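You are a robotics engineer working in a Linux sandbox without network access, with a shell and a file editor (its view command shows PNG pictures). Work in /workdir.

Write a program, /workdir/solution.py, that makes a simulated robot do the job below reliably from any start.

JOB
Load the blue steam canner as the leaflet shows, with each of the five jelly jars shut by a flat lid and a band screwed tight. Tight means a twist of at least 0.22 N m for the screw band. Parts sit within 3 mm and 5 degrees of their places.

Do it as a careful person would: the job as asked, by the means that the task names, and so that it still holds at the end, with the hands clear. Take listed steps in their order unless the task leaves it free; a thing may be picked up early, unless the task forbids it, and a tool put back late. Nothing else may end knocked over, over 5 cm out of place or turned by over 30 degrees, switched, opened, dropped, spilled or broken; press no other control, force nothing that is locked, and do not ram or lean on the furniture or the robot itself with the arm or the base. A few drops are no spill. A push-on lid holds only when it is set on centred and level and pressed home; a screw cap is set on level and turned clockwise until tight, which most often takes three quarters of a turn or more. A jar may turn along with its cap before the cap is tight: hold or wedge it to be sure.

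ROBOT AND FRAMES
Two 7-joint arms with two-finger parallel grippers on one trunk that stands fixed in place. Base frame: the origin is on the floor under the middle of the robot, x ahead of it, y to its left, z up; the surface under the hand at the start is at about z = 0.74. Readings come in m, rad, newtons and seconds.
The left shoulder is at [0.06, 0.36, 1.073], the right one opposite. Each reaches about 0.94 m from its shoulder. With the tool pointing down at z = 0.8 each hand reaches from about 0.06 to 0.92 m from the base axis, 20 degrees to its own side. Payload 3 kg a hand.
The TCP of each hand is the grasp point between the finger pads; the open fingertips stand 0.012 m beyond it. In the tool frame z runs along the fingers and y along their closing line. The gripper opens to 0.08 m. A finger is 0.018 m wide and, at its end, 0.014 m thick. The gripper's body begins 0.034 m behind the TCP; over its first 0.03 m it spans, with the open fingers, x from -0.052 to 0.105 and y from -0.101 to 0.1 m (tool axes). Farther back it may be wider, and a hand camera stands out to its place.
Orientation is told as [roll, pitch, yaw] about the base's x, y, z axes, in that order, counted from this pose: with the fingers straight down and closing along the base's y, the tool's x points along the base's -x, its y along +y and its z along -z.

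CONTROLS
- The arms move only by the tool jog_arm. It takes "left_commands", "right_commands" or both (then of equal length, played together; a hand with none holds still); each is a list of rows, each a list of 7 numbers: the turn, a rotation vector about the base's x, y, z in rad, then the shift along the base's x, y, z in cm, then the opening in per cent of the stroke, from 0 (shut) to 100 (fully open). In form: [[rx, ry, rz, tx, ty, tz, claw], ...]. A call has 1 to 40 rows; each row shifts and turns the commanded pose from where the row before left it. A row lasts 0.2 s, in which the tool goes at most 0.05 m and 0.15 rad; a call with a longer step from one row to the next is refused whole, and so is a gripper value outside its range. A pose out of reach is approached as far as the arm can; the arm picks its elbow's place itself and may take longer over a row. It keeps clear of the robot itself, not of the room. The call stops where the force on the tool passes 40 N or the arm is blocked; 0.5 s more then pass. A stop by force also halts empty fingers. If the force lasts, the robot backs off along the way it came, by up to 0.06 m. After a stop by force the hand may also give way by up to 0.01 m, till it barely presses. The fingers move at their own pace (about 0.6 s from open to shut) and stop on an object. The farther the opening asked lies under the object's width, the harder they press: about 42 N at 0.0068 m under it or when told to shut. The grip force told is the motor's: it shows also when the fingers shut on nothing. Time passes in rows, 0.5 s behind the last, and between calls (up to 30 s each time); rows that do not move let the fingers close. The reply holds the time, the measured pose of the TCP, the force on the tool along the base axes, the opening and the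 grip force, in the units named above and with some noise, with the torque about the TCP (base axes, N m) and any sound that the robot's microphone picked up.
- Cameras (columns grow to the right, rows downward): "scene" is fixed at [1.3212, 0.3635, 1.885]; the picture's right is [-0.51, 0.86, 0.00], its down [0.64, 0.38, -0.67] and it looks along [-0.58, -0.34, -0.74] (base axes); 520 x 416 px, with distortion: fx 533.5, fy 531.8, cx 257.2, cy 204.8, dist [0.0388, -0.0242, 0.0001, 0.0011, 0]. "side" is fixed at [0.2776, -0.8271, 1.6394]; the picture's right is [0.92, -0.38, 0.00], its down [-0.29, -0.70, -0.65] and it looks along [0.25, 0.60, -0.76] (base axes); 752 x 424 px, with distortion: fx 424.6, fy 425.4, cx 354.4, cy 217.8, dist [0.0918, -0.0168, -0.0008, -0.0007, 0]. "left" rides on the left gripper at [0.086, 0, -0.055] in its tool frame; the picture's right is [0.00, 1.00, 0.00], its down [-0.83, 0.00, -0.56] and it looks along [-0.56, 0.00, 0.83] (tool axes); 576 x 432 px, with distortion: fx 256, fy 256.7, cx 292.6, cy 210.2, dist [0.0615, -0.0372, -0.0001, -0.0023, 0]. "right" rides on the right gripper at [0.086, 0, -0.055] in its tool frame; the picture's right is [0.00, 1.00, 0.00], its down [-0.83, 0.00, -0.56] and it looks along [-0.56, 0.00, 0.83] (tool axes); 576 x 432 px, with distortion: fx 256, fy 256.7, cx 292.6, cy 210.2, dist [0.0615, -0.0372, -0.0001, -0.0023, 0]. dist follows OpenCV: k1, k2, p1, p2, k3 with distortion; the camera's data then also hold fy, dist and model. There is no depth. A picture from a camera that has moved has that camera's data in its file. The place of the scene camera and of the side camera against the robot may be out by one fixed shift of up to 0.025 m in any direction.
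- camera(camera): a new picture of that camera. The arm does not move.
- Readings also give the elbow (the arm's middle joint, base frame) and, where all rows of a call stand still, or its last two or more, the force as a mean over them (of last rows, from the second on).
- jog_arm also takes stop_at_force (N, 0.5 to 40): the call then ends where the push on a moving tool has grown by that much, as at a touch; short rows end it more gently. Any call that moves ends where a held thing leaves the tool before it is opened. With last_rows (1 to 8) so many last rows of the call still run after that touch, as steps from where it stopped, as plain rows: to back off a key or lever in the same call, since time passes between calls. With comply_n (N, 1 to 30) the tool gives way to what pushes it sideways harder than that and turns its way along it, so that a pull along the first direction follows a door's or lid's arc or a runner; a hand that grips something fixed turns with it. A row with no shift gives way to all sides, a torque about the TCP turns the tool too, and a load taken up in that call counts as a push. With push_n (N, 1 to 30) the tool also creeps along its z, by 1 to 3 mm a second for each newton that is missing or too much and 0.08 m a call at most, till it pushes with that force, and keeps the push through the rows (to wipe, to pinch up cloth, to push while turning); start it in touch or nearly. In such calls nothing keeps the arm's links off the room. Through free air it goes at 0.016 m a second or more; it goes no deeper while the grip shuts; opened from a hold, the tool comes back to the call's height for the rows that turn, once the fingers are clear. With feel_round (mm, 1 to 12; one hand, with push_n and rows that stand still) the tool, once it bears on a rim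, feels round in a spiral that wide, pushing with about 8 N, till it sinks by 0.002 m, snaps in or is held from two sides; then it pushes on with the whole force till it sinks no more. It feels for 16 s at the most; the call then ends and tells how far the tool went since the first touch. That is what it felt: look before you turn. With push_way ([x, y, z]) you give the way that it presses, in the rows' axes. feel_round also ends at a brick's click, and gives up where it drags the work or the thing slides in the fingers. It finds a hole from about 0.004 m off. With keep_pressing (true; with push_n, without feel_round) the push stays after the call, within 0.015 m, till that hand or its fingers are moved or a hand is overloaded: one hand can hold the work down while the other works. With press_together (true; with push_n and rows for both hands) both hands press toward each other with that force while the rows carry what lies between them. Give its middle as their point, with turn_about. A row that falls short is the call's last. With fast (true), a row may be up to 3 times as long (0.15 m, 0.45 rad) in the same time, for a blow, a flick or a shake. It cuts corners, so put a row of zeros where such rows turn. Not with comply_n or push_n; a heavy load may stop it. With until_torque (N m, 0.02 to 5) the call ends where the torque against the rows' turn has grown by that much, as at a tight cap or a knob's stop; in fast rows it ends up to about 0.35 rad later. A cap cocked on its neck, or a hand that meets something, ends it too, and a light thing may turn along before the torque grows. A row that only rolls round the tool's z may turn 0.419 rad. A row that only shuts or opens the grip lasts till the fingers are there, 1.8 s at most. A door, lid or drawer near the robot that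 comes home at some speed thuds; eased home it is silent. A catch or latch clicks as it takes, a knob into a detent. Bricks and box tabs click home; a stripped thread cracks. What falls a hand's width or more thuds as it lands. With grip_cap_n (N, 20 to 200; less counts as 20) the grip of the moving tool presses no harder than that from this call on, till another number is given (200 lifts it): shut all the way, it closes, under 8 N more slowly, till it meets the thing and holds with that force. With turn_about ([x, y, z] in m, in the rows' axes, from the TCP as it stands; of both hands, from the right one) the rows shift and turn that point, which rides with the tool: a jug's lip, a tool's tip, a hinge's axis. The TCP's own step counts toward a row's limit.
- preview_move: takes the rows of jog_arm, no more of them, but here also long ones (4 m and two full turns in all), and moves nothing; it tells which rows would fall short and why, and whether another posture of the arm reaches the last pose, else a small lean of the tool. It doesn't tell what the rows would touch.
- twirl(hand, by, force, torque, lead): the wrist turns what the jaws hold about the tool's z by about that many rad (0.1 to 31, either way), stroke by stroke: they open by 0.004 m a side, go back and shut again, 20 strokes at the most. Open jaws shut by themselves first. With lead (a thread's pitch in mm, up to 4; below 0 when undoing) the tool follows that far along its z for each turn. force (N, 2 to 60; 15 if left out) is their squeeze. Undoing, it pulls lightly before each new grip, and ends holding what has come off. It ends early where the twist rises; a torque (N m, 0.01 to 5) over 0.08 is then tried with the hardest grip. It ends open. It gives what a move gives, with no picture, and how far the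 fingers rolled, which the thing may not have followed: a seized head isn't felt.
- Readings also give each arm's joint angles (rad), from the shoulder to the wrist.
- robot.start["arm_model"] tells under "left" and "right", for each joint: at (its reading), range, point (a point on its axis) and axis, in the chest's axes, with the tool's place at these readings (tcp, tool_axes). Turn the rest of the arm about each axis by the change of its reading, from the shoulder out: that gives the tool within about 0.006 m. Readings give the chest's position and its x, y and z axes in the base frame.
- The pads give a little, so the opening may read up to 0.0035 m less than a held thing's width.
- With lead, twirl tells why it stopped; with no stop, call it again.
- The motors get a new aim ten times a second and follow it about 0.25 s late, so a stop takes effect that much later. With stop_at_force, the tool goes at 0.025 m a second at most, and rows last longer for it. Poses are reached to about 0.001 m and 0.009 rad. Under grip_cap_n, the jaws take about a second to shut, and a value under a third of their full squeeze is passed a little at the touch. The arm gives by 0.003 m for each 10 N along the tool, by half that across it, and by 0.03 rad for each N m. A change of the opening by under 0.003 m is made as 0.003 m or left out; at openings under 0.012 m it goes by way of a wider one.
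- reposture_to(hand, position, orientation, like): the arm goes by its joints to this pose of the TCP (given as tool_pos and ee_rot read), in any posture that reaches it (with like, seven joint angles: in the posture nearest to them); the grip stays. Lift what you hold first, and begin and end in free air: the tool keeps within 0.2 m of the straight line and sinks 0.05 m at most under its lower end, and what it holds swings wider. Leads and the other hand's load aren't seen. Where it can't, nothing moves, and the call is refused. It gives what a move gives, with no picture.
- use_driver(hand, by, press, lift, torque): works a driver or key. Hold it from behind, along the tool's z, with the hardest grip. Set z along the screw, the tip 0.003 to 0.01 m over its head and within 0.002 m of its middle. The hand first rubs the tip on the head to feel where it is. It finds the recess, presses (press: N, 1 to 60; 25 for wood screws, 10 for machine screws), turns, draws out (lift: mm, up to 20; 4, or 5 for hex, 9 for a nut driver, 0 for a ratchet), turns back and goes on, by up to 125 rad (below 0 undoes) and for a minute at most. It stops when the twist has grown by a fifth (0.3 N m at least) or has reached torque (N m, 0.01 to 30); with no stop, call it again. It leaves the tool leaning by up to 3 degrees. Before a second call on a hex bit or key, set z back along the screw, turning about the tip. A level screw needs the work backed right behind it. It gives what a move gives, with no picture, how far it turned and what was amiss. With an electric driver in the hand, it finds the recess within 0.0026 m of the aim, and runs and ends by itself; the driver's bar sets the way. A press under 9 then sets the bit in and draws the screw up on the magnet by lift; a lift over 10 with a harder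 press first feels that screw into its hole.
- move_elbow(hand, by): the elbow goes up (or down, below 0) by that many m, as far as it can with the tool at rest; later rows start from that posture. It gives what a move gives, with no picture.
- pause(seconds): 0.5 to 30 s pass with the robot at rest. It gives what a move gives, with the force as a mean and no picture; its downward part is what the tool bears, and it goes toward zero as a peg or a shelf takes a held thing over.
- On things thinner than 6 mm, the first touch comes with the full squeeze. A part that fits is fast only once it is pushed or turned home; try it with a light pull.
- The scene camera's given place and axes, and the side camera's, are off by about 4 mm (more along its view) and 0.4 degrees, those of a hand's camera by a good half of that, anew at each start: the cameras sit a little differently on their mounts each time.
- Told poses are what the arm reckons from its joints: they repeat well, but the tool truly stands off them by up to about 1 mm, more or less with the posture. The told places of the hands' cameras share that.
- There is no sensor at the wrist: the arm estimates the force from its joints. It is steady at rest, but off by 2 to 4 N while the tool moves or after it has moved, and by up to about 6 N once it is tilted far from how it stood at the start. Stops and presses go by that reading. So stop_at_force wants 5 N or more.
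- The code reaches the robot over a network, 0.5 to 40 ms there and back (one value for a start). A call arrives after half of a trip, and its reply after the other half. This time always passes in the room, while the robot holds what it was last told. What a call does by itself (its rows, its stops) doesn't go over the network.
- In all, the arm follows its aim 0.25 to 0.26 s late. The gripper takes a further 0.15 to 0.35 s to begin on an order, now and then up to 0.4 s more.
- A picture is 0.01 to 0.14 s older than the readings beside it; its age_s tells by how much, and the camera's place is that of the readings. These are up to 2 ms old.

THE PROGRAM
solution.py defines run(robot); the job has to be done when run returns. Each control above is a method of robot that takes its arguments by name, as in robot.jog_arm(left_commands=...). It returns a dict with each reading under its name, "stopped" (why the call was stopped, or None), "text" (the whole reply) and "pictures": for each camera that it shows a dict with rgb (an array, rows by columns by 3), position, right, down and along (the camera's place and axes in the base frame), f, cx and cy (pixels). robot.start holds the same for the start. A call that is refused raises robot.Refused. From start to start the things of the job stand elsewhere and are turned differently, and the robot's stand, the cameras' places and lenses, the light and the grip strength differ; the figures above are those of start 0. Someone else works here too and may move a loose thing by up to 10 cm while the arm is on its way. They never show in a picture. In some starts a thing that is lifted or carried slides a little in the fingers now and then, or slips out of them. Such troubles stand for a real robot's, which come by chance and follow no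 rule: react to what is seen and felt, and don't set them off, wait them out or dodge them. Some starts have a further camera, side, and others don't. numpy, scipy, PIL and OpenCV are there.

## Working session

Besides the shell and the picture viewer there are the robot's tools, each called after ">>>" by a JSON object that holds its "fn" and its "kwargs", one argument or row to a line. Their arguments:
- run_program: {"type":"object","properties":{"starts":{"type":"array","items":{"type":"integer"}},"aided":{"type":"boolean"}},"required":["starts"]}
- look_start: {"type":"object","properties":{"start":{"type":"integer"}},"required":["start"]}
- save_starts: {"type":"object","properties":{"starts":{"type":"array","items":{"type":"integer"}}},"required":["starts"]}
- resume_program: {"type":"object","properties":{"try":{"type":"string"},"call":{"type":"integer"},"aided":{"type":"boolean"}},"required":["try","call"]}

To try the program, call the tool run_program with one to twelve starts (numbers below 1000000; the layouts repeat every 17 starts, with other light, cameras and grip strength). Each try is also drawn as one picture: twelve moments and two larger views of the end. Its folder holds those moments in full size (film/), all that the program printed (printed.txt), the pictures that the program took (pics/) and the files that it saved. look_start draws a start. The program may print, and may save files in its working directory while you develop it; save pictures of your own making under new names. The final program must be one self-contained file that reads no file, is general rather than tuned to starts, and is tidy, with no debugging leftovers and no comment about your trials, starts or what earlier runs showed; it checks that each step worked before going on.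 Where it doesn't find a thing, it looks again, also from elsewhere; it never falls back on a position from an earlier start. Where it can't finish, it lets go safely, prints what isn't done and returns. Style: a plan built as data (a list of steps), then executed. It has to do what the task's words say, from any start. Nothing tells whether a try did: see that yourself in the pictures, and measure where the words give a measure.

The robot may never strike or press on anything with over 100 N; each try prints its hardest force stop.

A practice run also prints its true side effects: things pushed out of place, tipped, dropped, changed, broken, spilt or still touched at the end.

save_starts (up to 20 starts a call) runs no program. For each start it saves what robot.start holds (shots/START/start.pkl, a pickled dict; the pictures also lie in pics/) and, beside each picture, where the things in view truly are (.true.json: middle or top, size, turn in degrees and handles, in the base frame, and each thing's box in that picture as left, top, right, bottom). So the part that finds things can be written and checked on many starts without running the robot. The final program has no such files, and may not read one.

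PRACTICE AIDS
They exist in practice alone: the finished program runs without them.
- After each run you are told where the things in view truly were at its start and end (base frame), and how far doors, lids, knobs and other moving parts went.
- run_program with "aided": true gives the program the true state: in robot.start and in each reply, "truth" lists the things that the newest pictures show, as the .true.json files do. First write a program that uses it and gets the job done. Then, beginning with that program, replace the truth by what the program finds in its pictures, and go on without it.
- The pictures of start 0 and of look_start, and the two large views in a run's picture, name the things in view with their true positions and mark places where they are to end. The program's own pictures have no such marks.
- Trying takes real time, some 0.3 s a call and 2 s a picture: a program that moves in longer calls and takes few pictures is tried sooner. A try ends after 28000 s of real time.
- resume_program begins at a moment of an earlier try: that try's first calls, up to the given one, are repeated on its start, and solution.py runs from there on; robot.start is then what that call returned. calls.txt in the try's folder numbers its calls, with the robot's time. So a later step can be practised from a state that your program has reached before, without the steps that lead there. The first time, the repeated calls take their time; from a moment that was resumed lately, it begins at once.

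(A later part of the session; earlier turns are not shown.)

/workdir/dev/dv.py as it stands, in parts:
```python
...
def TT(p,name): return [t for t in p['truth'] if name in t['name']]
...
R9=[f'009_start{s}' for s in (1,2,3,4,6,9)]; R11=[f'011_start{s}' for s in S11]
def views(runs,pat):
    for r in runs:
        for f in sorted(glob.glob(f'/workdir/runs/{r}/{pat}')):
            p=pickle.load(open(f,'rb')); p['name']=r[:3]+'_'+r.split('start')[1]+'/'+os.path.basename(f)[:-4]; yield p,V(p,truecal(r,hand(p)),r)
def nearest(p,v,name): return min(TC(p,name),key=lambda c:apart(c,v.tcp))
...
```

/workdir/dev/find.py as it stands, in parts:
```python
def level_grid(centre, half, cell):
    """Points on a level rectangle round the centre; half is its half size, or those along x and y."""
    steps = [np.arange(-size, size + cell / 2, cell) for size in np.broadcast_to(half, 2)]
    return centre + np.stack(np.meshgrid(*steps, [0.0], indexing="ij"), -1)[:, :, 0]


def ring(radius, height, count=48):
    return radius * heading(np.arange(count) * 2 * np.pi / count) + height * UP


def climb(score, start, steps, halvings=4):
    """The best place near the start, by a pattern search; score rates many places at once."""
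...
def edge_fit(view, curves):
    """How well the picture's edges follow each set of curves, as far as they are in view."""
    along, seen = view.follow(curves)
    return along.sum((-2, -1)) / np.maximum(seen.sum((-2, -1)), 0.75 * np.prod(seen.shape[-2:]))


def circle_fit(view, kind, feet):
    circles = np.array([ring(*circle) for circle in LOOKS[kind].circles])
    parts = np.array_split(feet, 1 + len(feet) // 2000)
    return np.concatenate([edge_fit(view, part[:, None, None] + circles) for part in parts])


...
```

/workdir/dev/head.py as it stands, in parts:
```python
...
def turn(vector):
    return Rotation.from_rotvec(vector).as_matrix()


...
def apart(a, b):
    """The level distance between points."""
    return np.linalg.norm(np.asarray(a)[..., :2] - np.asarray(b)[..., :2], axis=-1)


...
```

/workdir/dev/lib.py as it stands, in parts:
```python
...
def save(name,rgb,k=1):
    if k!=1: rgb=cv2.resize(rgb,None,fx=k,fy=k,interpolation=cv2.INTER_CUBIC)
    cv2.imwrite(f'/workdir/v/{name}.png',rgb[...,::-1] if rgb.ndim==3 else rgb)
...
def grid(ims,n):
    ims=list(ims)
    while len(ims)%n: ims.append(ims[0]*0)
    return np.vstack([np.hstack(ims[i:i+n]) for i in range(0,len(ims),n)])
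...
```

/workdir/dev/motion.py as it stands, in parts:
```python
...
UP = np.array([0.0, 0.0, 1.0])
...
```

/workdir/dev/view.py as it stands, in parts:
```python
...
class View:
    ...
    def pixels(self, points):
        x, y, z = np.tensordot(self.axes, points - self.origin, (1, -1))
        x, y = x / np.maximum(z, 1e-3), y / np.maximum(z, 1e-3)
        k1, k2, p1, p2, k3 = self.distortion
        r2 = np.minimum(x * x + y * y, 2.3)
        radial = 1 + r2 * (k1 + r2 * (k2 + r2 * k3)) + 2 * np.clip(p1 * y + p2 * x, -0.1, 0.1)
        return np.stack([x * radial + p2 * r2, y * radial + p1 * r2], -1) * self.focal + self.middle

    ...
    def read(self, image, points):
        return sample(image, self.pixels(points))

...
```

View /workdir/v/lay.png

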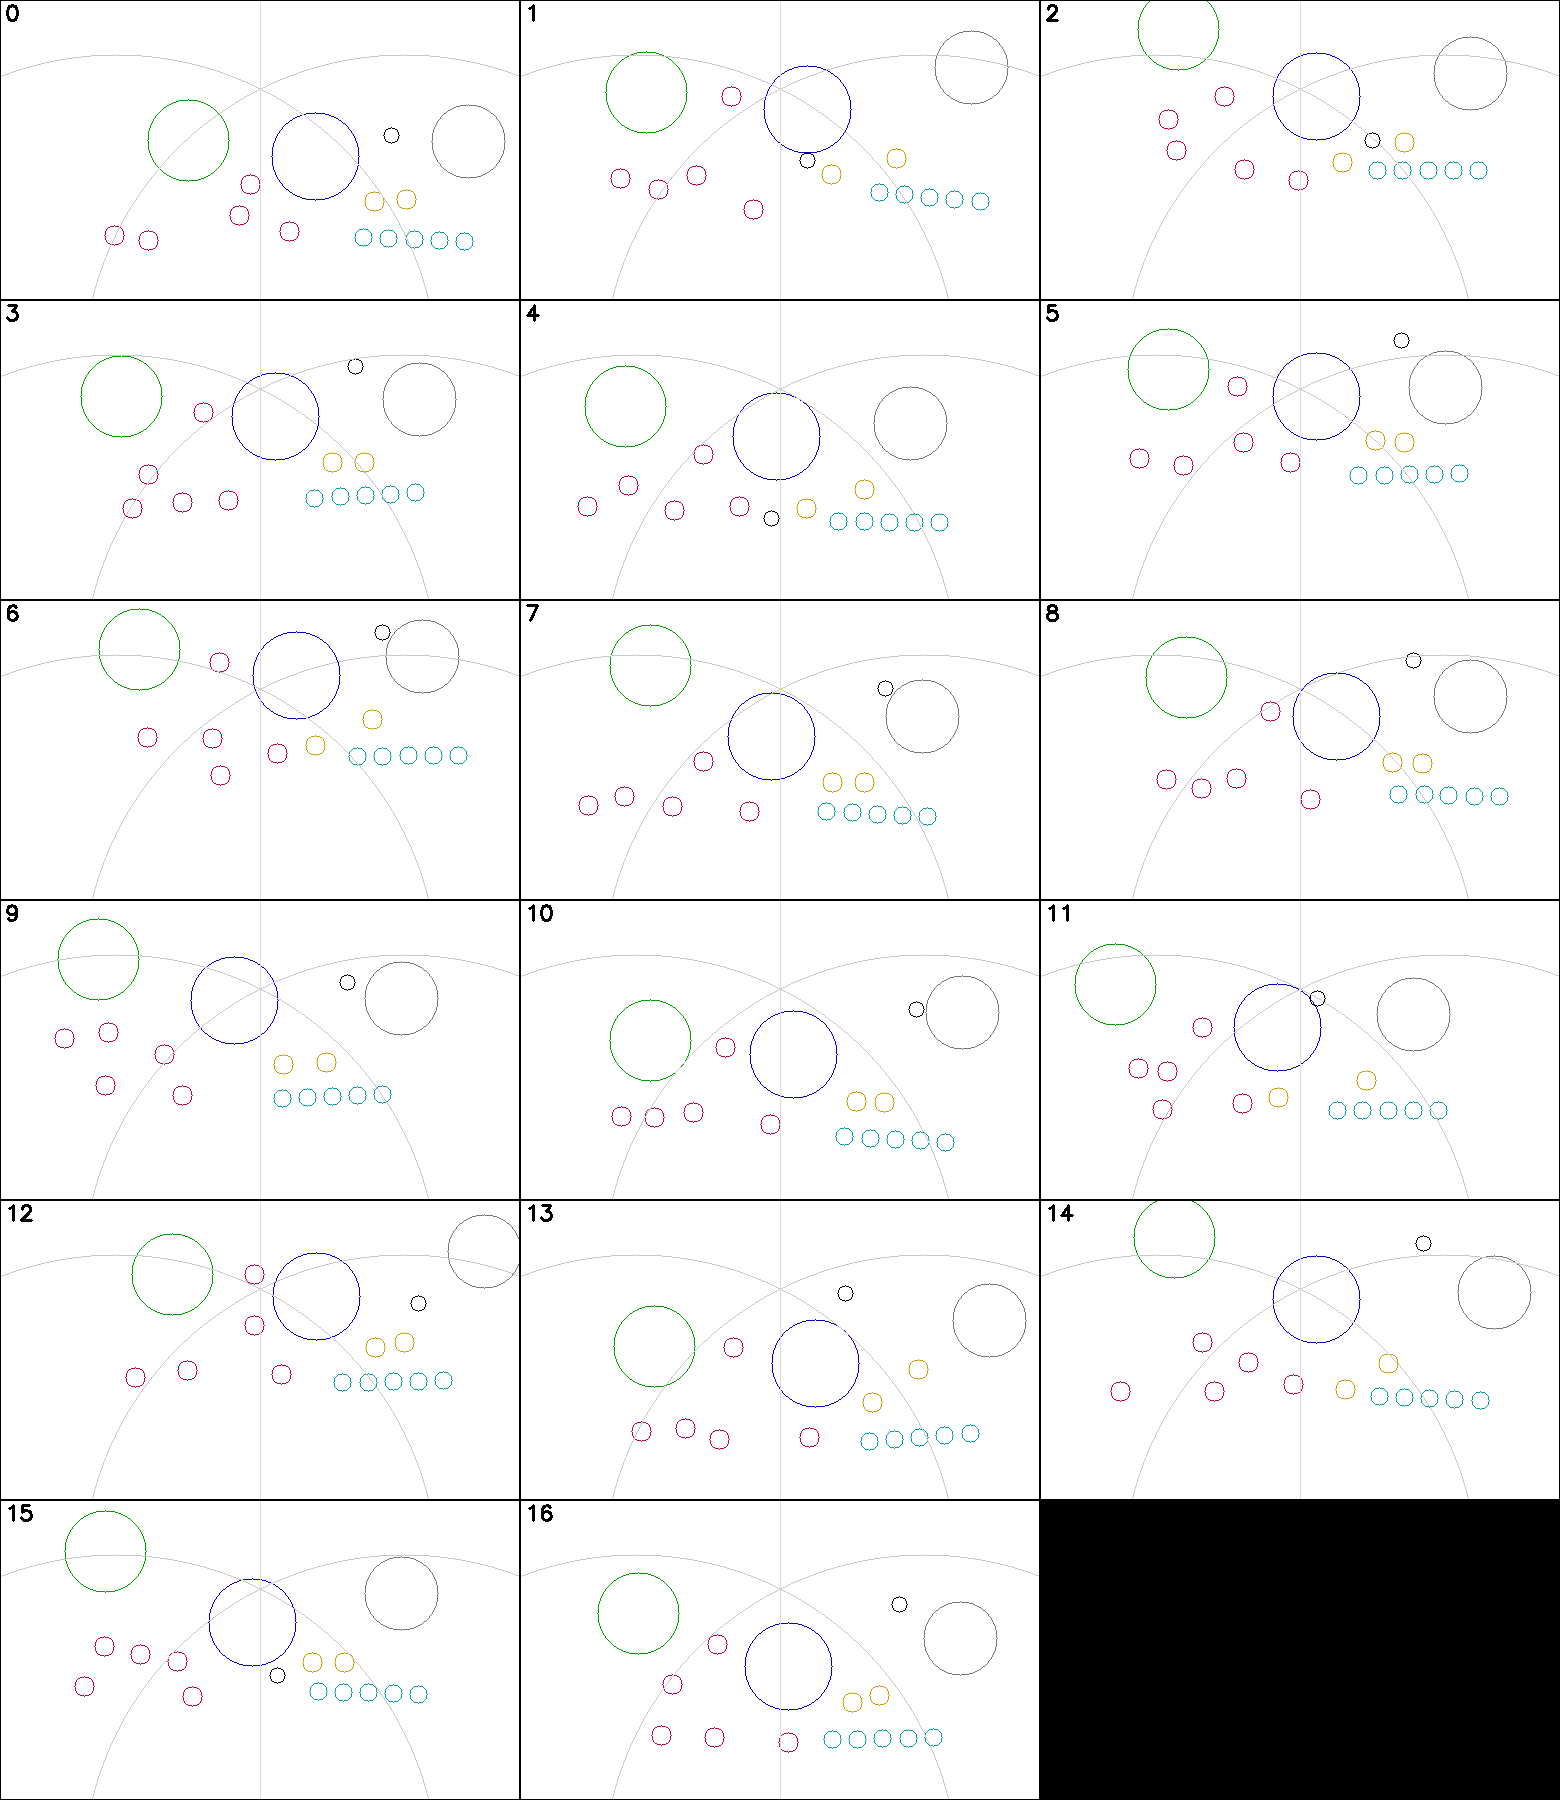

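View /workdir/v/a.png

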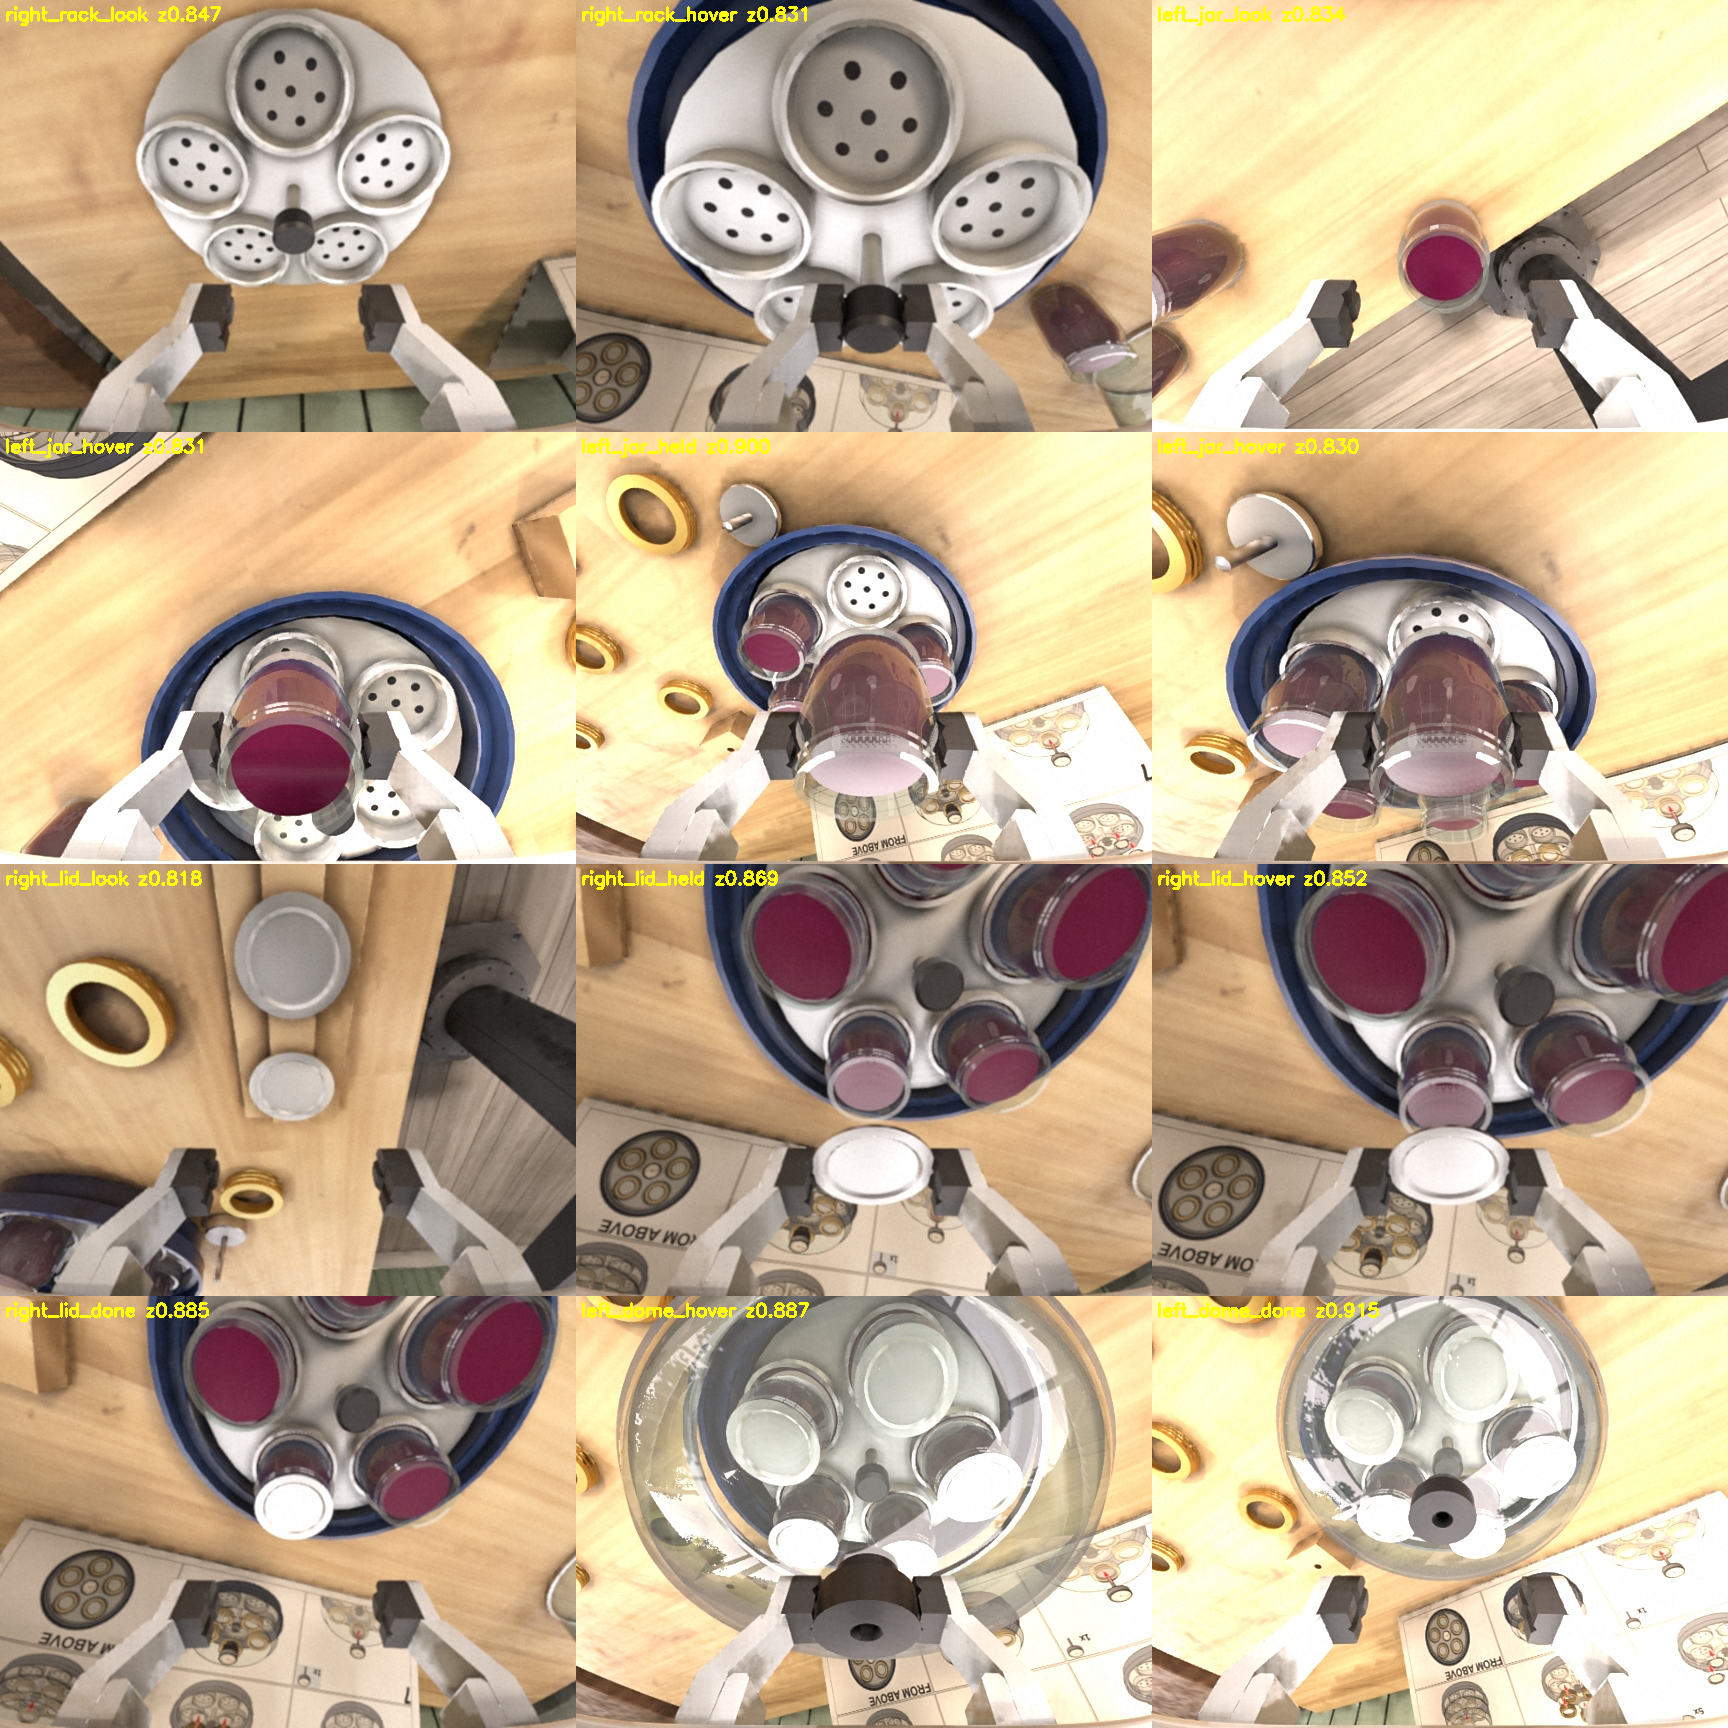

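```bash
cd /workdir/dev; cat >> find.py <<'E'


def locate(view, kind, near, half=0.008, rise=0.0):
    """The fit and foot of the thing within half of a point; with rise, its height may differ by that much."""
    radius, height = LOOKS[kind].probe

    def score(feet):
        return circle_fit(view, kind, feet)

    feet = level_grid(near, half, 0.001).reshape(-1, 3)
    feet = np.concatenate([feet + z * UP for z in np.arange(-rise, rise + 0.001, 0.002)])
    scores = score(feet)
    fit, foot = max((climb(score, feet[index], [0.0005, 0.0005, 0.0005 * (rise > 0)])
                     for index in np.argsort(-scores)[:3]), key=lambda one: one[0])
    colour = view.read(view.colours[LOOKS[kind].colour], foot + ring(radius, height)).mean()
    return fit, foot, colour
E
cat > t12.py <<'E'
from dv import *
cv2.setNumThreads(1)
rng=np.random.default_rng(0)
def ev(title,runs,pat,kind,name,dz,rise=0,sel=None):
    E=[]
    for p,v in views(runs,pat):
        ts=TT(p,name)
        if not ts: continue
        t=min(ts,key=lambda t:np.linalg.norm(np.array(t['centre'])-v.tcp) if not sel else apart(t['centre'],v.tcp)); c=np.array(t['centre'])
        if apart(c,v.tcp)>.1 or t['tilt']>2: continue
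        foot=c-dz*UP
        if not rise: foot[2]=min((.74,.744,.755,.758,.8115,.768),key=lambda z:abs(z-foot[2]))
        f,q,col=locate(v,kind,foot+[*rng.uniform(-.004,.004,2),0],rise=rise); e=(q-foot)@turn(np.arctan2(-v.tool[1,0],-v.tool[0,0])*UP)*1e3
        E.append([f,col,*e])
        if np.hypot(*e[:2])>1.5 or abs(e[2])>2.5 or f<.2: print('   ',p['name'],np.round(E[-1],2))
    E=np.array(E); print(title,len(E),'fit min/med',E[:,0].min().round(2),np.median(E[:,0]).round(2),'col',E[:,1].min().round(2),np.median(E[:,1]).round(2),'med',np.median(E[:,2:],0).round(2),'mad',(1.48*np.median(abs(E[:,2:]-np.median(E[:,2:],0)),0)).round(2),flush=True)
if sys.argv[1]=='0':
    ev('jar look',R9,'p*jar_look*','jar','jelly',.029)
    ev('jar look11',R11,'p*_jar.*','jar','jelly',.029)
    ev('jar done',R9,'p*jar_done*','jar','jelly',.029)
    ev('jar under lid',R9,'p*lid_held*','jar','jelly',.029,sel=1)
    ev('jar held',R9,'p*jar_held*','jar','jelly',.029,rise=.008)
    ev('pan',R11,'p*_pan.*','pan','pan',.019)
    ev('pan dome held',R11,'p*dome_held*','pan','pan',.019)
    ev('pan jar',R9,'p*jar_done*','pan','pan',.019)
else:
    ev('lid look',R9,'p*lid_look*','lid','sealing',.002)
    ev('lid look11',R11,'p*_lid.*','lid','sealing',.002)
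    ev('lid done',R9,'p*lid_done*','lid','sealing',.002)
    ev('lid held',R9,'p*lid_held*','lid','sealing',.002,rise=.008)
    ev('band',R11,'p*_band.*','band','band',.006)
    ev('dome',R11,'p*_dome.*','dome','dome',.047)
    ev('knob',R11,'p*_knob.*','dome','dome',.047)
    ev('dome held',R11,'p*dome_held*','dome','dome',.047,rise=.008)
    ev('rack',R9,'p*rack_look*','rack','rack',.031)
    ev('rack held',R11,'p*rack_held*','rack','rack',.031,rise=.008)
E
export OMP_NUM_THREADS=1; python3 t12.py 0 > o0 2>&1 & python3 t12.py 1 > o1 2>&1; wait; cat o0 o1; cat ../runs/011_start22/log.txt | cut -c1-260
```

```text
    009_1/p012_left_jar_look [0.29 1.   8.89 6.09 0.  ]
    009_1/p013_left_jar_look [0.62 1.   0.13 1.54 0.  ]
    009_1/p014_left_jar_look [0.48 1.   0.14 1.63 0.  ]
    009_2/p008_left_jar_look [0.47 1.   2.56 1.96 0.  ]
    009_3/p016_left_jar_look [0.42 1.   1.5  0.57 0.  ]
    009_3/p020_left_jar_look [ 0.46  1.    1.65 -0.28  0.  ]
jar look 32 fit min/med 0.29 0.5 col 0.71 1.0 med [-0.06 -0.04  0.  ] mad [0.49 0.44 0.  ]
    011_18/p021_left_jar [ 0.52  1.   -1.21 -1.63  0.  ]
jar look11 24 fit min/med 0.46 0.54 col 1.0 1.0 med [0.2  0.08 0.  ] mad [0.18 0.55 0.  ]
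jar done 27 fit min/med 0.31 0.45 col 1.0 1.0 med [-0.1   0.19  0.  ] mad [0.67 0.47 0.  ]
jar under lid 23 fit min/med 0.3 0.48 col 1.0 1.0 med [0.11 0.14 0.  ] mad [0.64 0.37 0.  ]
    009_3/p013_left_jar_held [ 0.38  1.   -1.45 -0.85  1.56]
    009_9/p011_left_jar_held [ 0.37  1.   -1.35 -0.71  0.62]
jar held 27 fit min/med 0.26 0.33 col 0.82 1.0 med [-0.44  0.17  0.19] mad [0.67 0.71 0.56]
    011_31/p015_right_pan [ 0.4   0.87 -1.18 -1.83  0.  ]
pan 12 fit min/med 0.39 0.43 col 0.81 0.9 med [ 0.02 -0.1   0.  ] mad [0.73 0.75 0.  ]
    011_20/p023_left_dome_held [0.29 0.43 2.26 1.48 0.  ]
    011_18/p023_left_dome_held [ 0.28  0.88 -0.29 -2.67  0.  ]
    011_28/p023_left_dome_held [0.23 0.89 2.46 0.25 0.  ]
    011_31/p023_left_dome_held [0.25 0.67 1.62 0.66 0.  ]
pan dome held 12 fit min/med 0.23 0.26 col 0.13 0.63 med [1.12 0.02 0.  ] mad [0.56 0.31 0.  ]
    009_3/p015_left_jar_done [ 0.32  0.85 -0.08  2.65  0.  ]
    009_3/p023_left_jar_done [0.27 0.69 0.1  3.7  0.  ]
    009_4/p015_left_jar_done [0.19 0.44 1.02 0.11 0.  ]
    009_9/p021_left_jar_done [ 0.18  0.43  1.1  -3.54  0.  ]
    009_9/p025_left_jar_done [ 0.23  0.67  4.01 -1.25  0.  ]
pan jar 27 fit min/med 0.18 0.27 col 0.43 0.67 med [0.15 0.02 0.  ] mad [0.52 0.62 0.  ]
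    009_1/p034_right_lid_look [ 0.74  1.   -2.13 -0.64  0.  ]
    009_1/p038_right_lid_look [ 0.75  1.   -1.82 -0.8   0.  ]
    009_1/p042_right_lid_look [ 0.75  1.   -1.46  0.46  0.  ]
    009_1/p046_right_lid_look [ 0.76  1.   -1.54  0.14  0.  ]
    009_2/p029_right_lid_look [0.69 1.   1.71 0.53 0.  ]
    009_2/p033_right_lid_look [0.68 1.   1.52 0.64 0.  ]
    009_2/p037_right_lid_look [0.68 1.   1.22 0.91 0.  ]
    009_2/p041_right_lid_look [0.71 1.   1.33 0.78 0.  ]
    009_4/p028_right_lid_look [0.77 1.   2.26 0.53 0.  ]
    009_4/p032_right_lid_look [0.73 1.   2.04 0.94 0.  ]
    009_4/p036_right_lid_look [0.73 1.   2.4  0.11 0.  ]
    009_4/p040_right_lid_look [0.76 1.   2.48 0.87 0.  ]
    009_4/p044_right_lid_look [0.77 1.   2.43 0.36 0.  ]
    009_9/p034_right_lid_look [ 0.77  1.   -1.79 -0.67  0.  ]
lid look 23 fit min/med 0.68 0.74 col 1.0 1.0 med [0.14 0.09 0.  ] mad [2.33 1.03 0.  ]
    011_21/p011_right_lid [ 0.78  1.    1.1  -1.18  0.  ]
    011_31/p011_right_lid [ 0.73  1.    1.3  -2.72  0.  ]
lid look11 12 fit min/med 0.69 0.75 col 1.0 1.0 med [ 0.12 -0.41  0.  ] mad [0.59 0.54 0.  ]
lid done 20 fit min/med 0.51 0.77 col 1.0 1.0 med [-0.19  0.14  0.  ] mad [0.45 0.52 0.  ]
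    009_2/p030_right_lid_held [ 0.44  1.    2.35  0.92 -0.38]
    009_2/p034_right_lid_held [ 0.55  0.93 -2.18  0.99  1.63]
    009_2/p038_right_lid_held [ 0.52  0.91 -1.89  0.82  1.63]
    009_2/p042_right_lid_held [ 0.52  0.92 -1.8   1.06  2.44]
    009_3/p029_right_lid_held [ 0.5   1.   -1.89 -0.39  1.25]
    009_3/p033_right_lid_held [ 0.45  1.    3.88 -0.73 -4.12]
    009_3/p041_right_lid_held [ 0.53  1.    3.32  0.11 -3.87]
    009_3/p045_right_lid_held [ 0.55  1.   -2.16  0.43  1.75]
    009_4/p029_right_lid_held [ 0.51  1.    7.18  0.61 -5.69]
    009_4/p041_right_lid_held [ 0.51  1.    6.24  0.27 -5.44]
lid held 23 fit min/med 0.44 0.56 col 0.91 1.0 med [0.26 0.43 0.25] mad [0.85 0.5  0.65]
    011_28/p009_right_band [ 0.66  1.   -1.54 -0.17  0.  ]
    011_28/p010_right_band [ 0.61  1.   -1.64 -0.73  0.  ]
    011_31/p009_right_band [ 0.66  1.   -0.66 -2.42  0.  ]
    011_31/p010_right_band [ 0.55  1.    0.04 -2.46  0.  ]
band 24 fit min/med 0.5 0.6 col 1.0 1.0 med [-0.27 -0.39  0.  ] mad [0.62 0.33 0.  ]
    011_19/p022_left_dome [0.54 1.   1.73 0.1  0.  ]
    011_20/p022_left_dome [0.54 0.98 2.74 1.42 0.  ]
    011_18/p022_left_dome [ 0.47  0.71 -1.02 -1.48  0.  ]
    011_31/p022_left_dome [0.57 1.   1.88 0.79 0.  ]
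dome 12 fit min/med 0.47 0.54 col 0.71 1.0 med [0.56 0.58 0.  ] mad [1.02 0.61 0.  ]
    011_18/p024_left_knob [ 0.43  0.9   0.44 -1.84  0.  ]
knob 12 fit min/med 0.43 0.47 col 0.9 0.99 med [0.18 0.26 0.  ] mad [0.56 0.53 0.  ]
    011_19/p023_left_dome_held [ 0.26  0.49 -3.88  7.43 -0.06]
    011_28/p023_left_dome_held [ 0.47  1.   -1.53 -0.66  0.5 ]
dome held 11 fit min/med 0.26 0.47 col 0.0 1.0 med [ 0.05 -0.25 -0.06] mad [1.   0.54 0.74]
rack 6 fit min/med 0.45 0.49 col 0.98 1.0 med [-0.13 -0.07  0.  ] mad [0.18 0.15 0.  ]
    011_20/p016_right_rack_held [ 0.33  0.64  1.38 -1.02  0.  ]
    011_23/p016_right_rack_held [ 0.26  0.81 -6.18  1.03  3.94]
    011_31/p016_right_rack_held [ 0.28  0.81  2.01 -0.44  0.5 ]
rack held 11 fit min/med 0.26 0.31 col 0.64 0.81 med [ 0.59 -0.29  0.  ] mad [1.05 0.43 0.56]
  STOP 54.5 stopped in row 7 (right hand): the force on the tool changed by as much as was asked; the commanded pose now lies on the row's line, as far along as the tool got
jar rack [0.761, -0.038, 0.775] 0 [ 0.76  -0.04   0.759]
  STOP 94.0 stopped in row 8 (left hand): the force on the tool changed by as much as was asked; the commanded pose now lies on the row's line, as far along as the tool got
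glass canner dome [0.761, -0.041, 0.815] 0 [ 0.76  -0.04   0.759]
{'name': 'dial thermometer', 'centre': [0.898, -0.253, 0.763], 'size': [0.04, 0.04, 0.047], 'yaw': 107.0, 'tilt': 180, 'foot_top_z': [0.74, 0.787]}
pick -0.7850000000000001 0.7026670348056607
w 0.006 [ 0.8973 -0.2543  0.7763] {'name': 'dial thermometer', 'centre': [0.898, -0.254, 0.764], 'size': [0.04, 0.04, 0.047], 'yaw': 107.0, 'tilt': 180, 'foot_top_z': [0.74, 0.787]}
rep right [ 0.4994 -0.0302  0.9989] [-1.021  1.712  1.382  2.653 -0.138 -0.431 -0.094] [ 0.292  -0.5819  1.0131]
dial {'name': 'dial thermometer', 'centre': [0.5, -0.018, 0.999], 'size': [0.04, 0.04, 0.047], 'yaw': 179.0, 'tilt': 90, 'foot_top_z': [0.976, 1.022]}
rep left [0.4994 0.0697 1.0002] [-0.134  0.201  0.351  2.424  1.716  1.405 -2.632] [0.2011 0.3509 1.3671]
L 0.0389 [-1.1  1.5 -2.1] [-0.5 -0.6 -3.2] {'name': 'dial thermometer', 'centre': [0.5, -0.018, 0.999], 'size': [0.04, 0.04, 0.047], 'yaw': 180.0, 'tilt': 90, 'foot_top_z': [0.976, 1.023]}
after 0.0389 [0.4996 0.0043 0.9993] {'name': 'dial thermometer', 'centre': [0.499, -0.018, 0.999], 'size': [0.04, 0.04, 0.047], 'yaw': 180.0, 'tilt': 90, 'foot_top_z': [0.975, 1.022]}
rep right [ 0.4207 -0.4197  1.0494] [-0.103 -0.545 -0.058  2.663 -0.037  1.023 -0.127] [-0.0331 -0.355   1.3859]
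REFUSED it found no way there; nothing moved
rep left [0.4992 0.1492 1.0002] [-0.49  -0.148  0.929  2.37   0.157  0.864  0.333] [0.093  0.3029 1.3928]
down 0.0389 [0.4992 0.1492 1.0002] {'name': 'dial thermometer', 'centre': [0.499, 0.149, 0.979], 'size': [0.04, 0.04, 0.047], 'yaw': -11.0, 'tilt': 0, 'foot_top_z': [0.955, 1.002]}
lean 0.12
```

```bash
cd /workdir; df -h . | tail -1; du -sh runs; ls runs/011_start22/pics | head -8; head -12 runs/011_start22/calls.txt | cut -c1-200; sed -n '/^def run/,$p' runs/008_start0/solution.py | cut -c1-220 | head -70; cat runs/008_start0/printed.txt | cut -c1-200 | tail -30
```

```text
/dev/vda        252G  2.4G   79G   3% /
852M	runs
000_left.json
000_left.png
000_right.json
000_right.png
000_scene.json
000_scene.png
000_side.json
000_side.png
1 1.2 s jog_arm
2 1.2 s camera
3 2.5 s jog_arm
4 2.6 s camera
5 4.3 s jog_arm
6 4.3 s camera
7 5.0 s jog_arm
8 7.0 s jog_arm
9 8.2 s jog_arm
10 8.2 s camera
11 9.9 s jog_arm
12 10.0 s camera
def run(robot):
    b=B(robot); V=rpy(0,0,0); h='right'; b.claw[h]=0; P=(.547,-.131); ST=robot.start
    grip(b,h,75); b.go(h,b.pos(h)+[0,0,.05]); b.go(h,None,rpy(0,0,0.6)); go2(b,h,[.608,-.138,.85],rpy(0,0,0.6)); grip(b,h,35)
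    b.go(h,[.608,-.138,.80],rpy(0,0,0.6)); grip(b,h,0); b.go(h,None,rpy(0,0,0.6-1.25)); grip(b,h,35); b.go(h,b.pos(h)+[0,0,.06]); grip(b,h,75)
    T=b.last['truth']; st(b,(.6,-.08)); c=np.array(near(T,'screw band',(.6,-.08))['centre']); P=c[:2]
    k=np.array(near(T,'jar rack',P)['centre']); d=c-k; d[2]=0; d/=np.linalg.norm(d)
    Rt=frame([0,0,-1],-d); b.go(h,[*P,.86],rpy(0,0,.8)); go2(b,h,[*P,.84],Rt); b.go(h,[*P,.8185],Rt); grip(b,h,0)
    al=np.radians(8); R=frame(-d*np.cos(al)-[0,0,np.sin(al)],[0,0,1]); L=Arm(ST,'left'); p=np.r_[P,.793]+d*.033
    q,e=L.ik(p+d*.06+[0,0,.1],R,np.r_[0.1,.97,.41,1.7,1.63,.93,.47]); print(q,e)
    b.go('left',[.5,.15,1.0],claw=38)
    rep(b,'left',p+d*.06+[0,0,.1],R,q); go2(b,'left',p+d*.04,R); b.pic('left','near'); b.pic('side','near')
    print(b.r.preview_move(left_commands=[[0,0,0,*(-d*.5),38]]*12)['text'])
    b.jog(h,[[0,0,0,0,0,0,0]]*3,push_n=15,keep_pressing=True); b.show(h)
    b.jog('left',[[0,0,0,*(-d*.25),38]]*20,stop_at_force=6); b.show('left'); b.show(h); st(b,P); b.pic('left','near'); b.pic('side','near')
    b.jog('left',[[0,0,0,0,0,0,38]]*4,push_n=20,keep_pressing=True); b.show('left'); b.show(h); st(b,P)
    for i in range(12):
        r=b.jog(h,[[0,0,-0.025,0,0,0,0]]); rel(b,P,h); print('      left',r['left_contact_force'],r['left_torque'])
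    st(b,P)
 right t 248.9 p [0.5979, -0.0785, 0.818] rot [-0.005, 0.002, 1.742] F [-2.7, -3.1, 15.4] T [-0.03, 0.38, 0.09] w 0.0508 g 42.3 q [0.768, 0.579, -0.286, 1.991, 0.269, 0.604, -1.438] STOP stopped in ro
     band [0.598, -0.079, 0.81] 144.0 0 | lid [0.598, -0.078, 0.813] -159.0 0 | jar [0.598, -0.079, 0.784] 13.0 0 | rack [0.608, -0.138, 0.775] 119.0 0 | pan [0.609, -0.138, 0.759] -90.0 0
 left t 250.3 p [0.5933, -0.019, 0.819] rot [-0.126, 1.396, 1.625] F [-1.8, 5.2, 0.3] T [-0.36, -0.09, -0.23] w 0.0304 g 0.0 q [0.009, 0.803, 0.424, 1.957, 1.881, 0.955, 0.274]  
 right t 250.3 p [0.5979, -0.0785, 0.818] rot [-0.005, 0.002, 1.742] F [-2.6, -2.8, 15.6] T [-0.02, 0.37, 0.09] w 0.0508 g 42.4 q [0.768, 0.579, -0.284, 1.991, 0.269, 0.602, -1.438]  
     band [0.598, -0.079, 0.81] 144.0 0 | lid [0.598, -0.078, 0.813] -159.0 0 | jar [0.598, -0.079, 0.784] 13.0 0 | rack [0.608, -0.138, 0.775] 119.0 0 | pan [0.609, -0.138, 0.759] -90.0 0
 t 251.4 z 0.818 yaw 1.718 F [-2.6, -3.4, 16.4] Tz 0.11 w 0.0508 band 143.0 z0.81 jar 12.0 rel 131.0 rack 119.0 pan -90.0 
      left [-1.1, 4.4, -0.4] [-0.33, -0.11, -0.19]
 t 252.2 z 0.818 yaw 1.695 F [-2.7, -1.3, 14.9] Tz 0.2 w 0.0508 band 141.0 z0.81 jar 11.0 rel 130.0 rack 119.0 pan -90.0 
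      left [-1.4, 4.5, -1.0] [-0.33, -0.08, -0.22]
 t 252.9 z 0.818 yaw 1.672 F [-2.8, -0.6, 15.2] Tz 0.17 w 0.0508 band 140.0 z0.81 jar 9.0 rel 131.0 rack 119.0 pan -90.0 
      left [-1.3, 4.5, -1.0] [-0.32, -0.07, -0.23]
 t 253.7 z 0.818 yaw 1.649 F [-3.2, -1.0, 14.9] Tz 0.18 w 0.0508 band 139.0 z0.81 jar 8.0 rel 131.0 rack 119.0 pan -90.0 
      left [-1.3, 4.4, -1.0] [-0.34, -0.09, -0.26]
 t 254.4 z 0.818 yaw 1.626 F [-3.4, -0.8, 15.2] Tz 0.14 w 0.0508 band 138.0 z0.81 jar 7.0 rel 131.0 rack 119.0 pan -90.0 
      left [-1.2, 4.4, -1.1] [-0.34, -0.08, -0.25]
 t 255.2 z 0.8179 yaw 1.6 F [-2.7, -0.7, 15.0] Tz 0.17 w 0.0508 band 136.0 z0.81 jar 5.0 rel 131.0 rack 119.0 pan -90.0 
      left [-1.3, 4.4, -1.0] [-0.33, -0.08, -0.24]
 t 256.0 z 0.8179 yaw 1.574 F [-3.3, -1.7, 16.1] Tz 0.13 w 0.0508 band 135.0 z0.81 jar 4.0 rel 131.0 rack 119.0 pan -90.0 
      left [-1.3, 4.4, -1.0] [-0.33, -0.08, -0.25]
 t 256.7 z 0.8179 yaw 1.552 F [-2.9, -1.3, 15.7] Tz 0.16 w 0.0508 band 133.0 z0.81 jar 2.0 rel 131.0 rack 119.0 pan -90.0 
      left [-1.4, 4.4, -1.0] [-0.33, -0.09, -0.24]
 t 257.6 z 0.8179 yaw 1.524 F [-3.1, -1.5, 15.2] Tz 0.16 w 0.0508 band 132.0 z0.81 jar 1.0 rel 131.0 rack 119.0 pan -90.0 
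      left [-1.4, 4.4, -1.1] [-0.33, -0.09, -0.25]
 t 258.3 z 0.8179 yaw 1.497 F [-2.6, -1.0, 16.0] Tz 0.08 w 0.0508 band 130.0 z0.81 jar -1.0 rel 131.0 rack 119.0 pan -90.0 
      left [-1.3, 4.4, -0.9] [-0.32, -0.1, -0.26]
 t 259.1 z 0.8179 yaw 1.475 F [-2.8, -0.9, 15.7] Tz 0.18 w 0.0508 band 129.0 z0.81 jar -2.0 rel 131.0 rack 119.0 pan -90.0 
      left [-1.3, 4.5, -0.9] [-0.32, -0.08, -0.25]
 t 259.8 z 0.8179 yaw 1.452 F [-3.0, -0.7, 16.5] Tz 0.19 w 0.0508 band 128.0 z0.81 jar -3.0 rel 131.0 rack 119.0 pan -90.0 
      left [-1.4, 4.5, -1.0] [-0.32, -0.09, -0.24]
     band [0.598, -0.079, 0.81] 128.0 0 | lid [0.598, -0.078, 0.813] -176.0 0 | jar [0.598, -0.079, 0.784] -3.0 0 | rack [0.609, -0.138, 0.775] 119.0 0 | pan [0.609, -0.138, 0.759] -90.0 0
```

```bash
cd /workdir/dev; cat > t13.py <<'E'
from dv import *
ims=[]
for p,v in list(views(['009_start4','009_start3'],'p*lid_held*'))[:8:2]+list(views(['009_start4','009_start2'],'p*lid_look*'))[:8:2]:
    c=np.array(min(TT(p,'sealing'),key=lambda t:np.linalg.norm(np.array(t['centre'])-v.tcp))['centre']); u,w=v.pixels(c).astype(int)
    ims.append(cv2.resize(v.picture['rgb'][w-55:w+55,u-75:u+75],None,fx=3,fy=3,interpolation=cv2.INTER_CUBIC))
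save('a',grid(ims,4))
# radial profile of edge fit for lids/bands/jars
for kind,name,dz,runs,pat in (('lid','sealing',.002,R9,'p*lid_look*'),('lid','sealing',.002,R9,'p*lid_done*'),('band','band',.006,R11,'p*_band.*')):
    rs=np.arange(.015,.0275,.0005); hs=np.arange(0,.0041,.001) if kind=='lid' else np.arange(0,.0141,.002); S=0;n=0
    for p,v in views(runs,pat):
        c=nearest(p,v,name)-dz*UP; c[2]=min((.74,.758,.8115),key=lambda z:abs(z-c[2])); f,q,_=locate(v,kind,c)
        S=S+np.array([[edge_fit(v,(q+ring(r,h))[None]) for r in rs] for h in hs]); n+=1
    print(kind,pat); print('   ',' '.join('%4.1f'%(r*1e3) for r in rs))
    for h,row in zip(hs,S/n): print('%3d'%(h*1e3),' '.join('%4d'%(x*100) for x in row))
E
python3 t13.py
```

```text
lid p*lid_look*
    15.0 15.5 16.0 16.5 17.0 17.5 18.0 18.5 19.0 19.5 20.0 20.5 21.0 21.5 22.0 22.5 23.0 23.5 24.0 24.5 25.0 25.5 26.0 26.5 27.0
  0    5   13   15   12   19   28   28   22   14    9    9   16   25   32   30   25   19   18   22   27   31   30   23   15   11
  1    2    5   15   25   29   32   28   16   11   13   15   14   14   19   28   32   29   27   30   32   30   23   14   10   10
  2    1    4   14   36   41   17   14   25   24   19   12    6    3    6   20   43   54   45   30   19   15   14   12   12   13
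  3    6   12   20   26   26   17   18   37   32   14    4    1    1    5   20   52   73   50   18    5    5   10   14   16   15
  4   14   15   14   12   17   28   36   29   20   12    4    3    7   17   32   46   53   41   18    4    3    8   14   17   16
lid p*lid_done*
    15.0 15.5 16.0 16.5 17.0 17.5 18.0 18.5 19.0 19.5 20.0 20.5 21.0 21.5 22.0 22.5 23.0 23.5 24.0 24.5 25.0 25.5 26.0 26.5 27.0
  0    7   15   20   21   27   35   32   23   14   10   12   17   24   31   30   22   18   19   23   28   31   28   19   10    4
  1    3    9   24   36   32   26   28   24   19   17   15   11    9   16   29   34   32   33   34   30   22   15    9    6    3
  2    4   11   26   42   34   10   20   39   33   19    9    3    1    6   23   48   59   49   32   17    7    5    5    6    5
  3   11   18   22   25   26   18   24   43   37   15    3    0    1    7   25   58   74   50   19    5    1    2    4    6    6
  4   17   14   11   14   23   32   34   30   26   17    6    4    9   20   36   51   56   41   18    4    1    2    4    4    5
band p*_band.*
    15.0 15.5 16.0 16.5 17.0 17.5 18.0 18.5 19.0 19.5 20.0 20.5 21.0 21.5 22.0 22.5 23.0 23.5 24.0 24.5 25.0 25.5 26.0 26.5 27.0
  0   22   28   31   28   24   20   18   15   13   11   11   12   13   16   19   21   23   22   18   16   16   15   15   18   18
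  2   20   24   29   30   26   20   17   14   12   12   14   16   19   22   21   17   12   11   13   15   17   17   16   18   19
  4   20   21   24   28   26   20   16   15   15   16   20   23   25   21   14    6    3    5   11   15   17   19   18   18   20
  6   22   19   18   21   24   22   19   19   21   25   28   27   20   11    4    1    0    2    8   14   18   21   22   21   23
  8   22   17   11   10   17   25   27   29   33   35   29   18    8    2    0    0    0    1    4   11   19   24   27   27   29
 10   21   13    5    3   11   27   43   49   44   30   15    5    1    0    0    0    0    0    2    9   20   30   36   37   32
 12   17    8    3    2    9   34   63   63   37   14    3    1    0    0    0    0    0    0    1    7   24   42   47   37   23
 14   12    7    4    7   22   47   65   54   24    5    1    0    0    0    0    0    0    0    3   13   33   50   44   26   16
```

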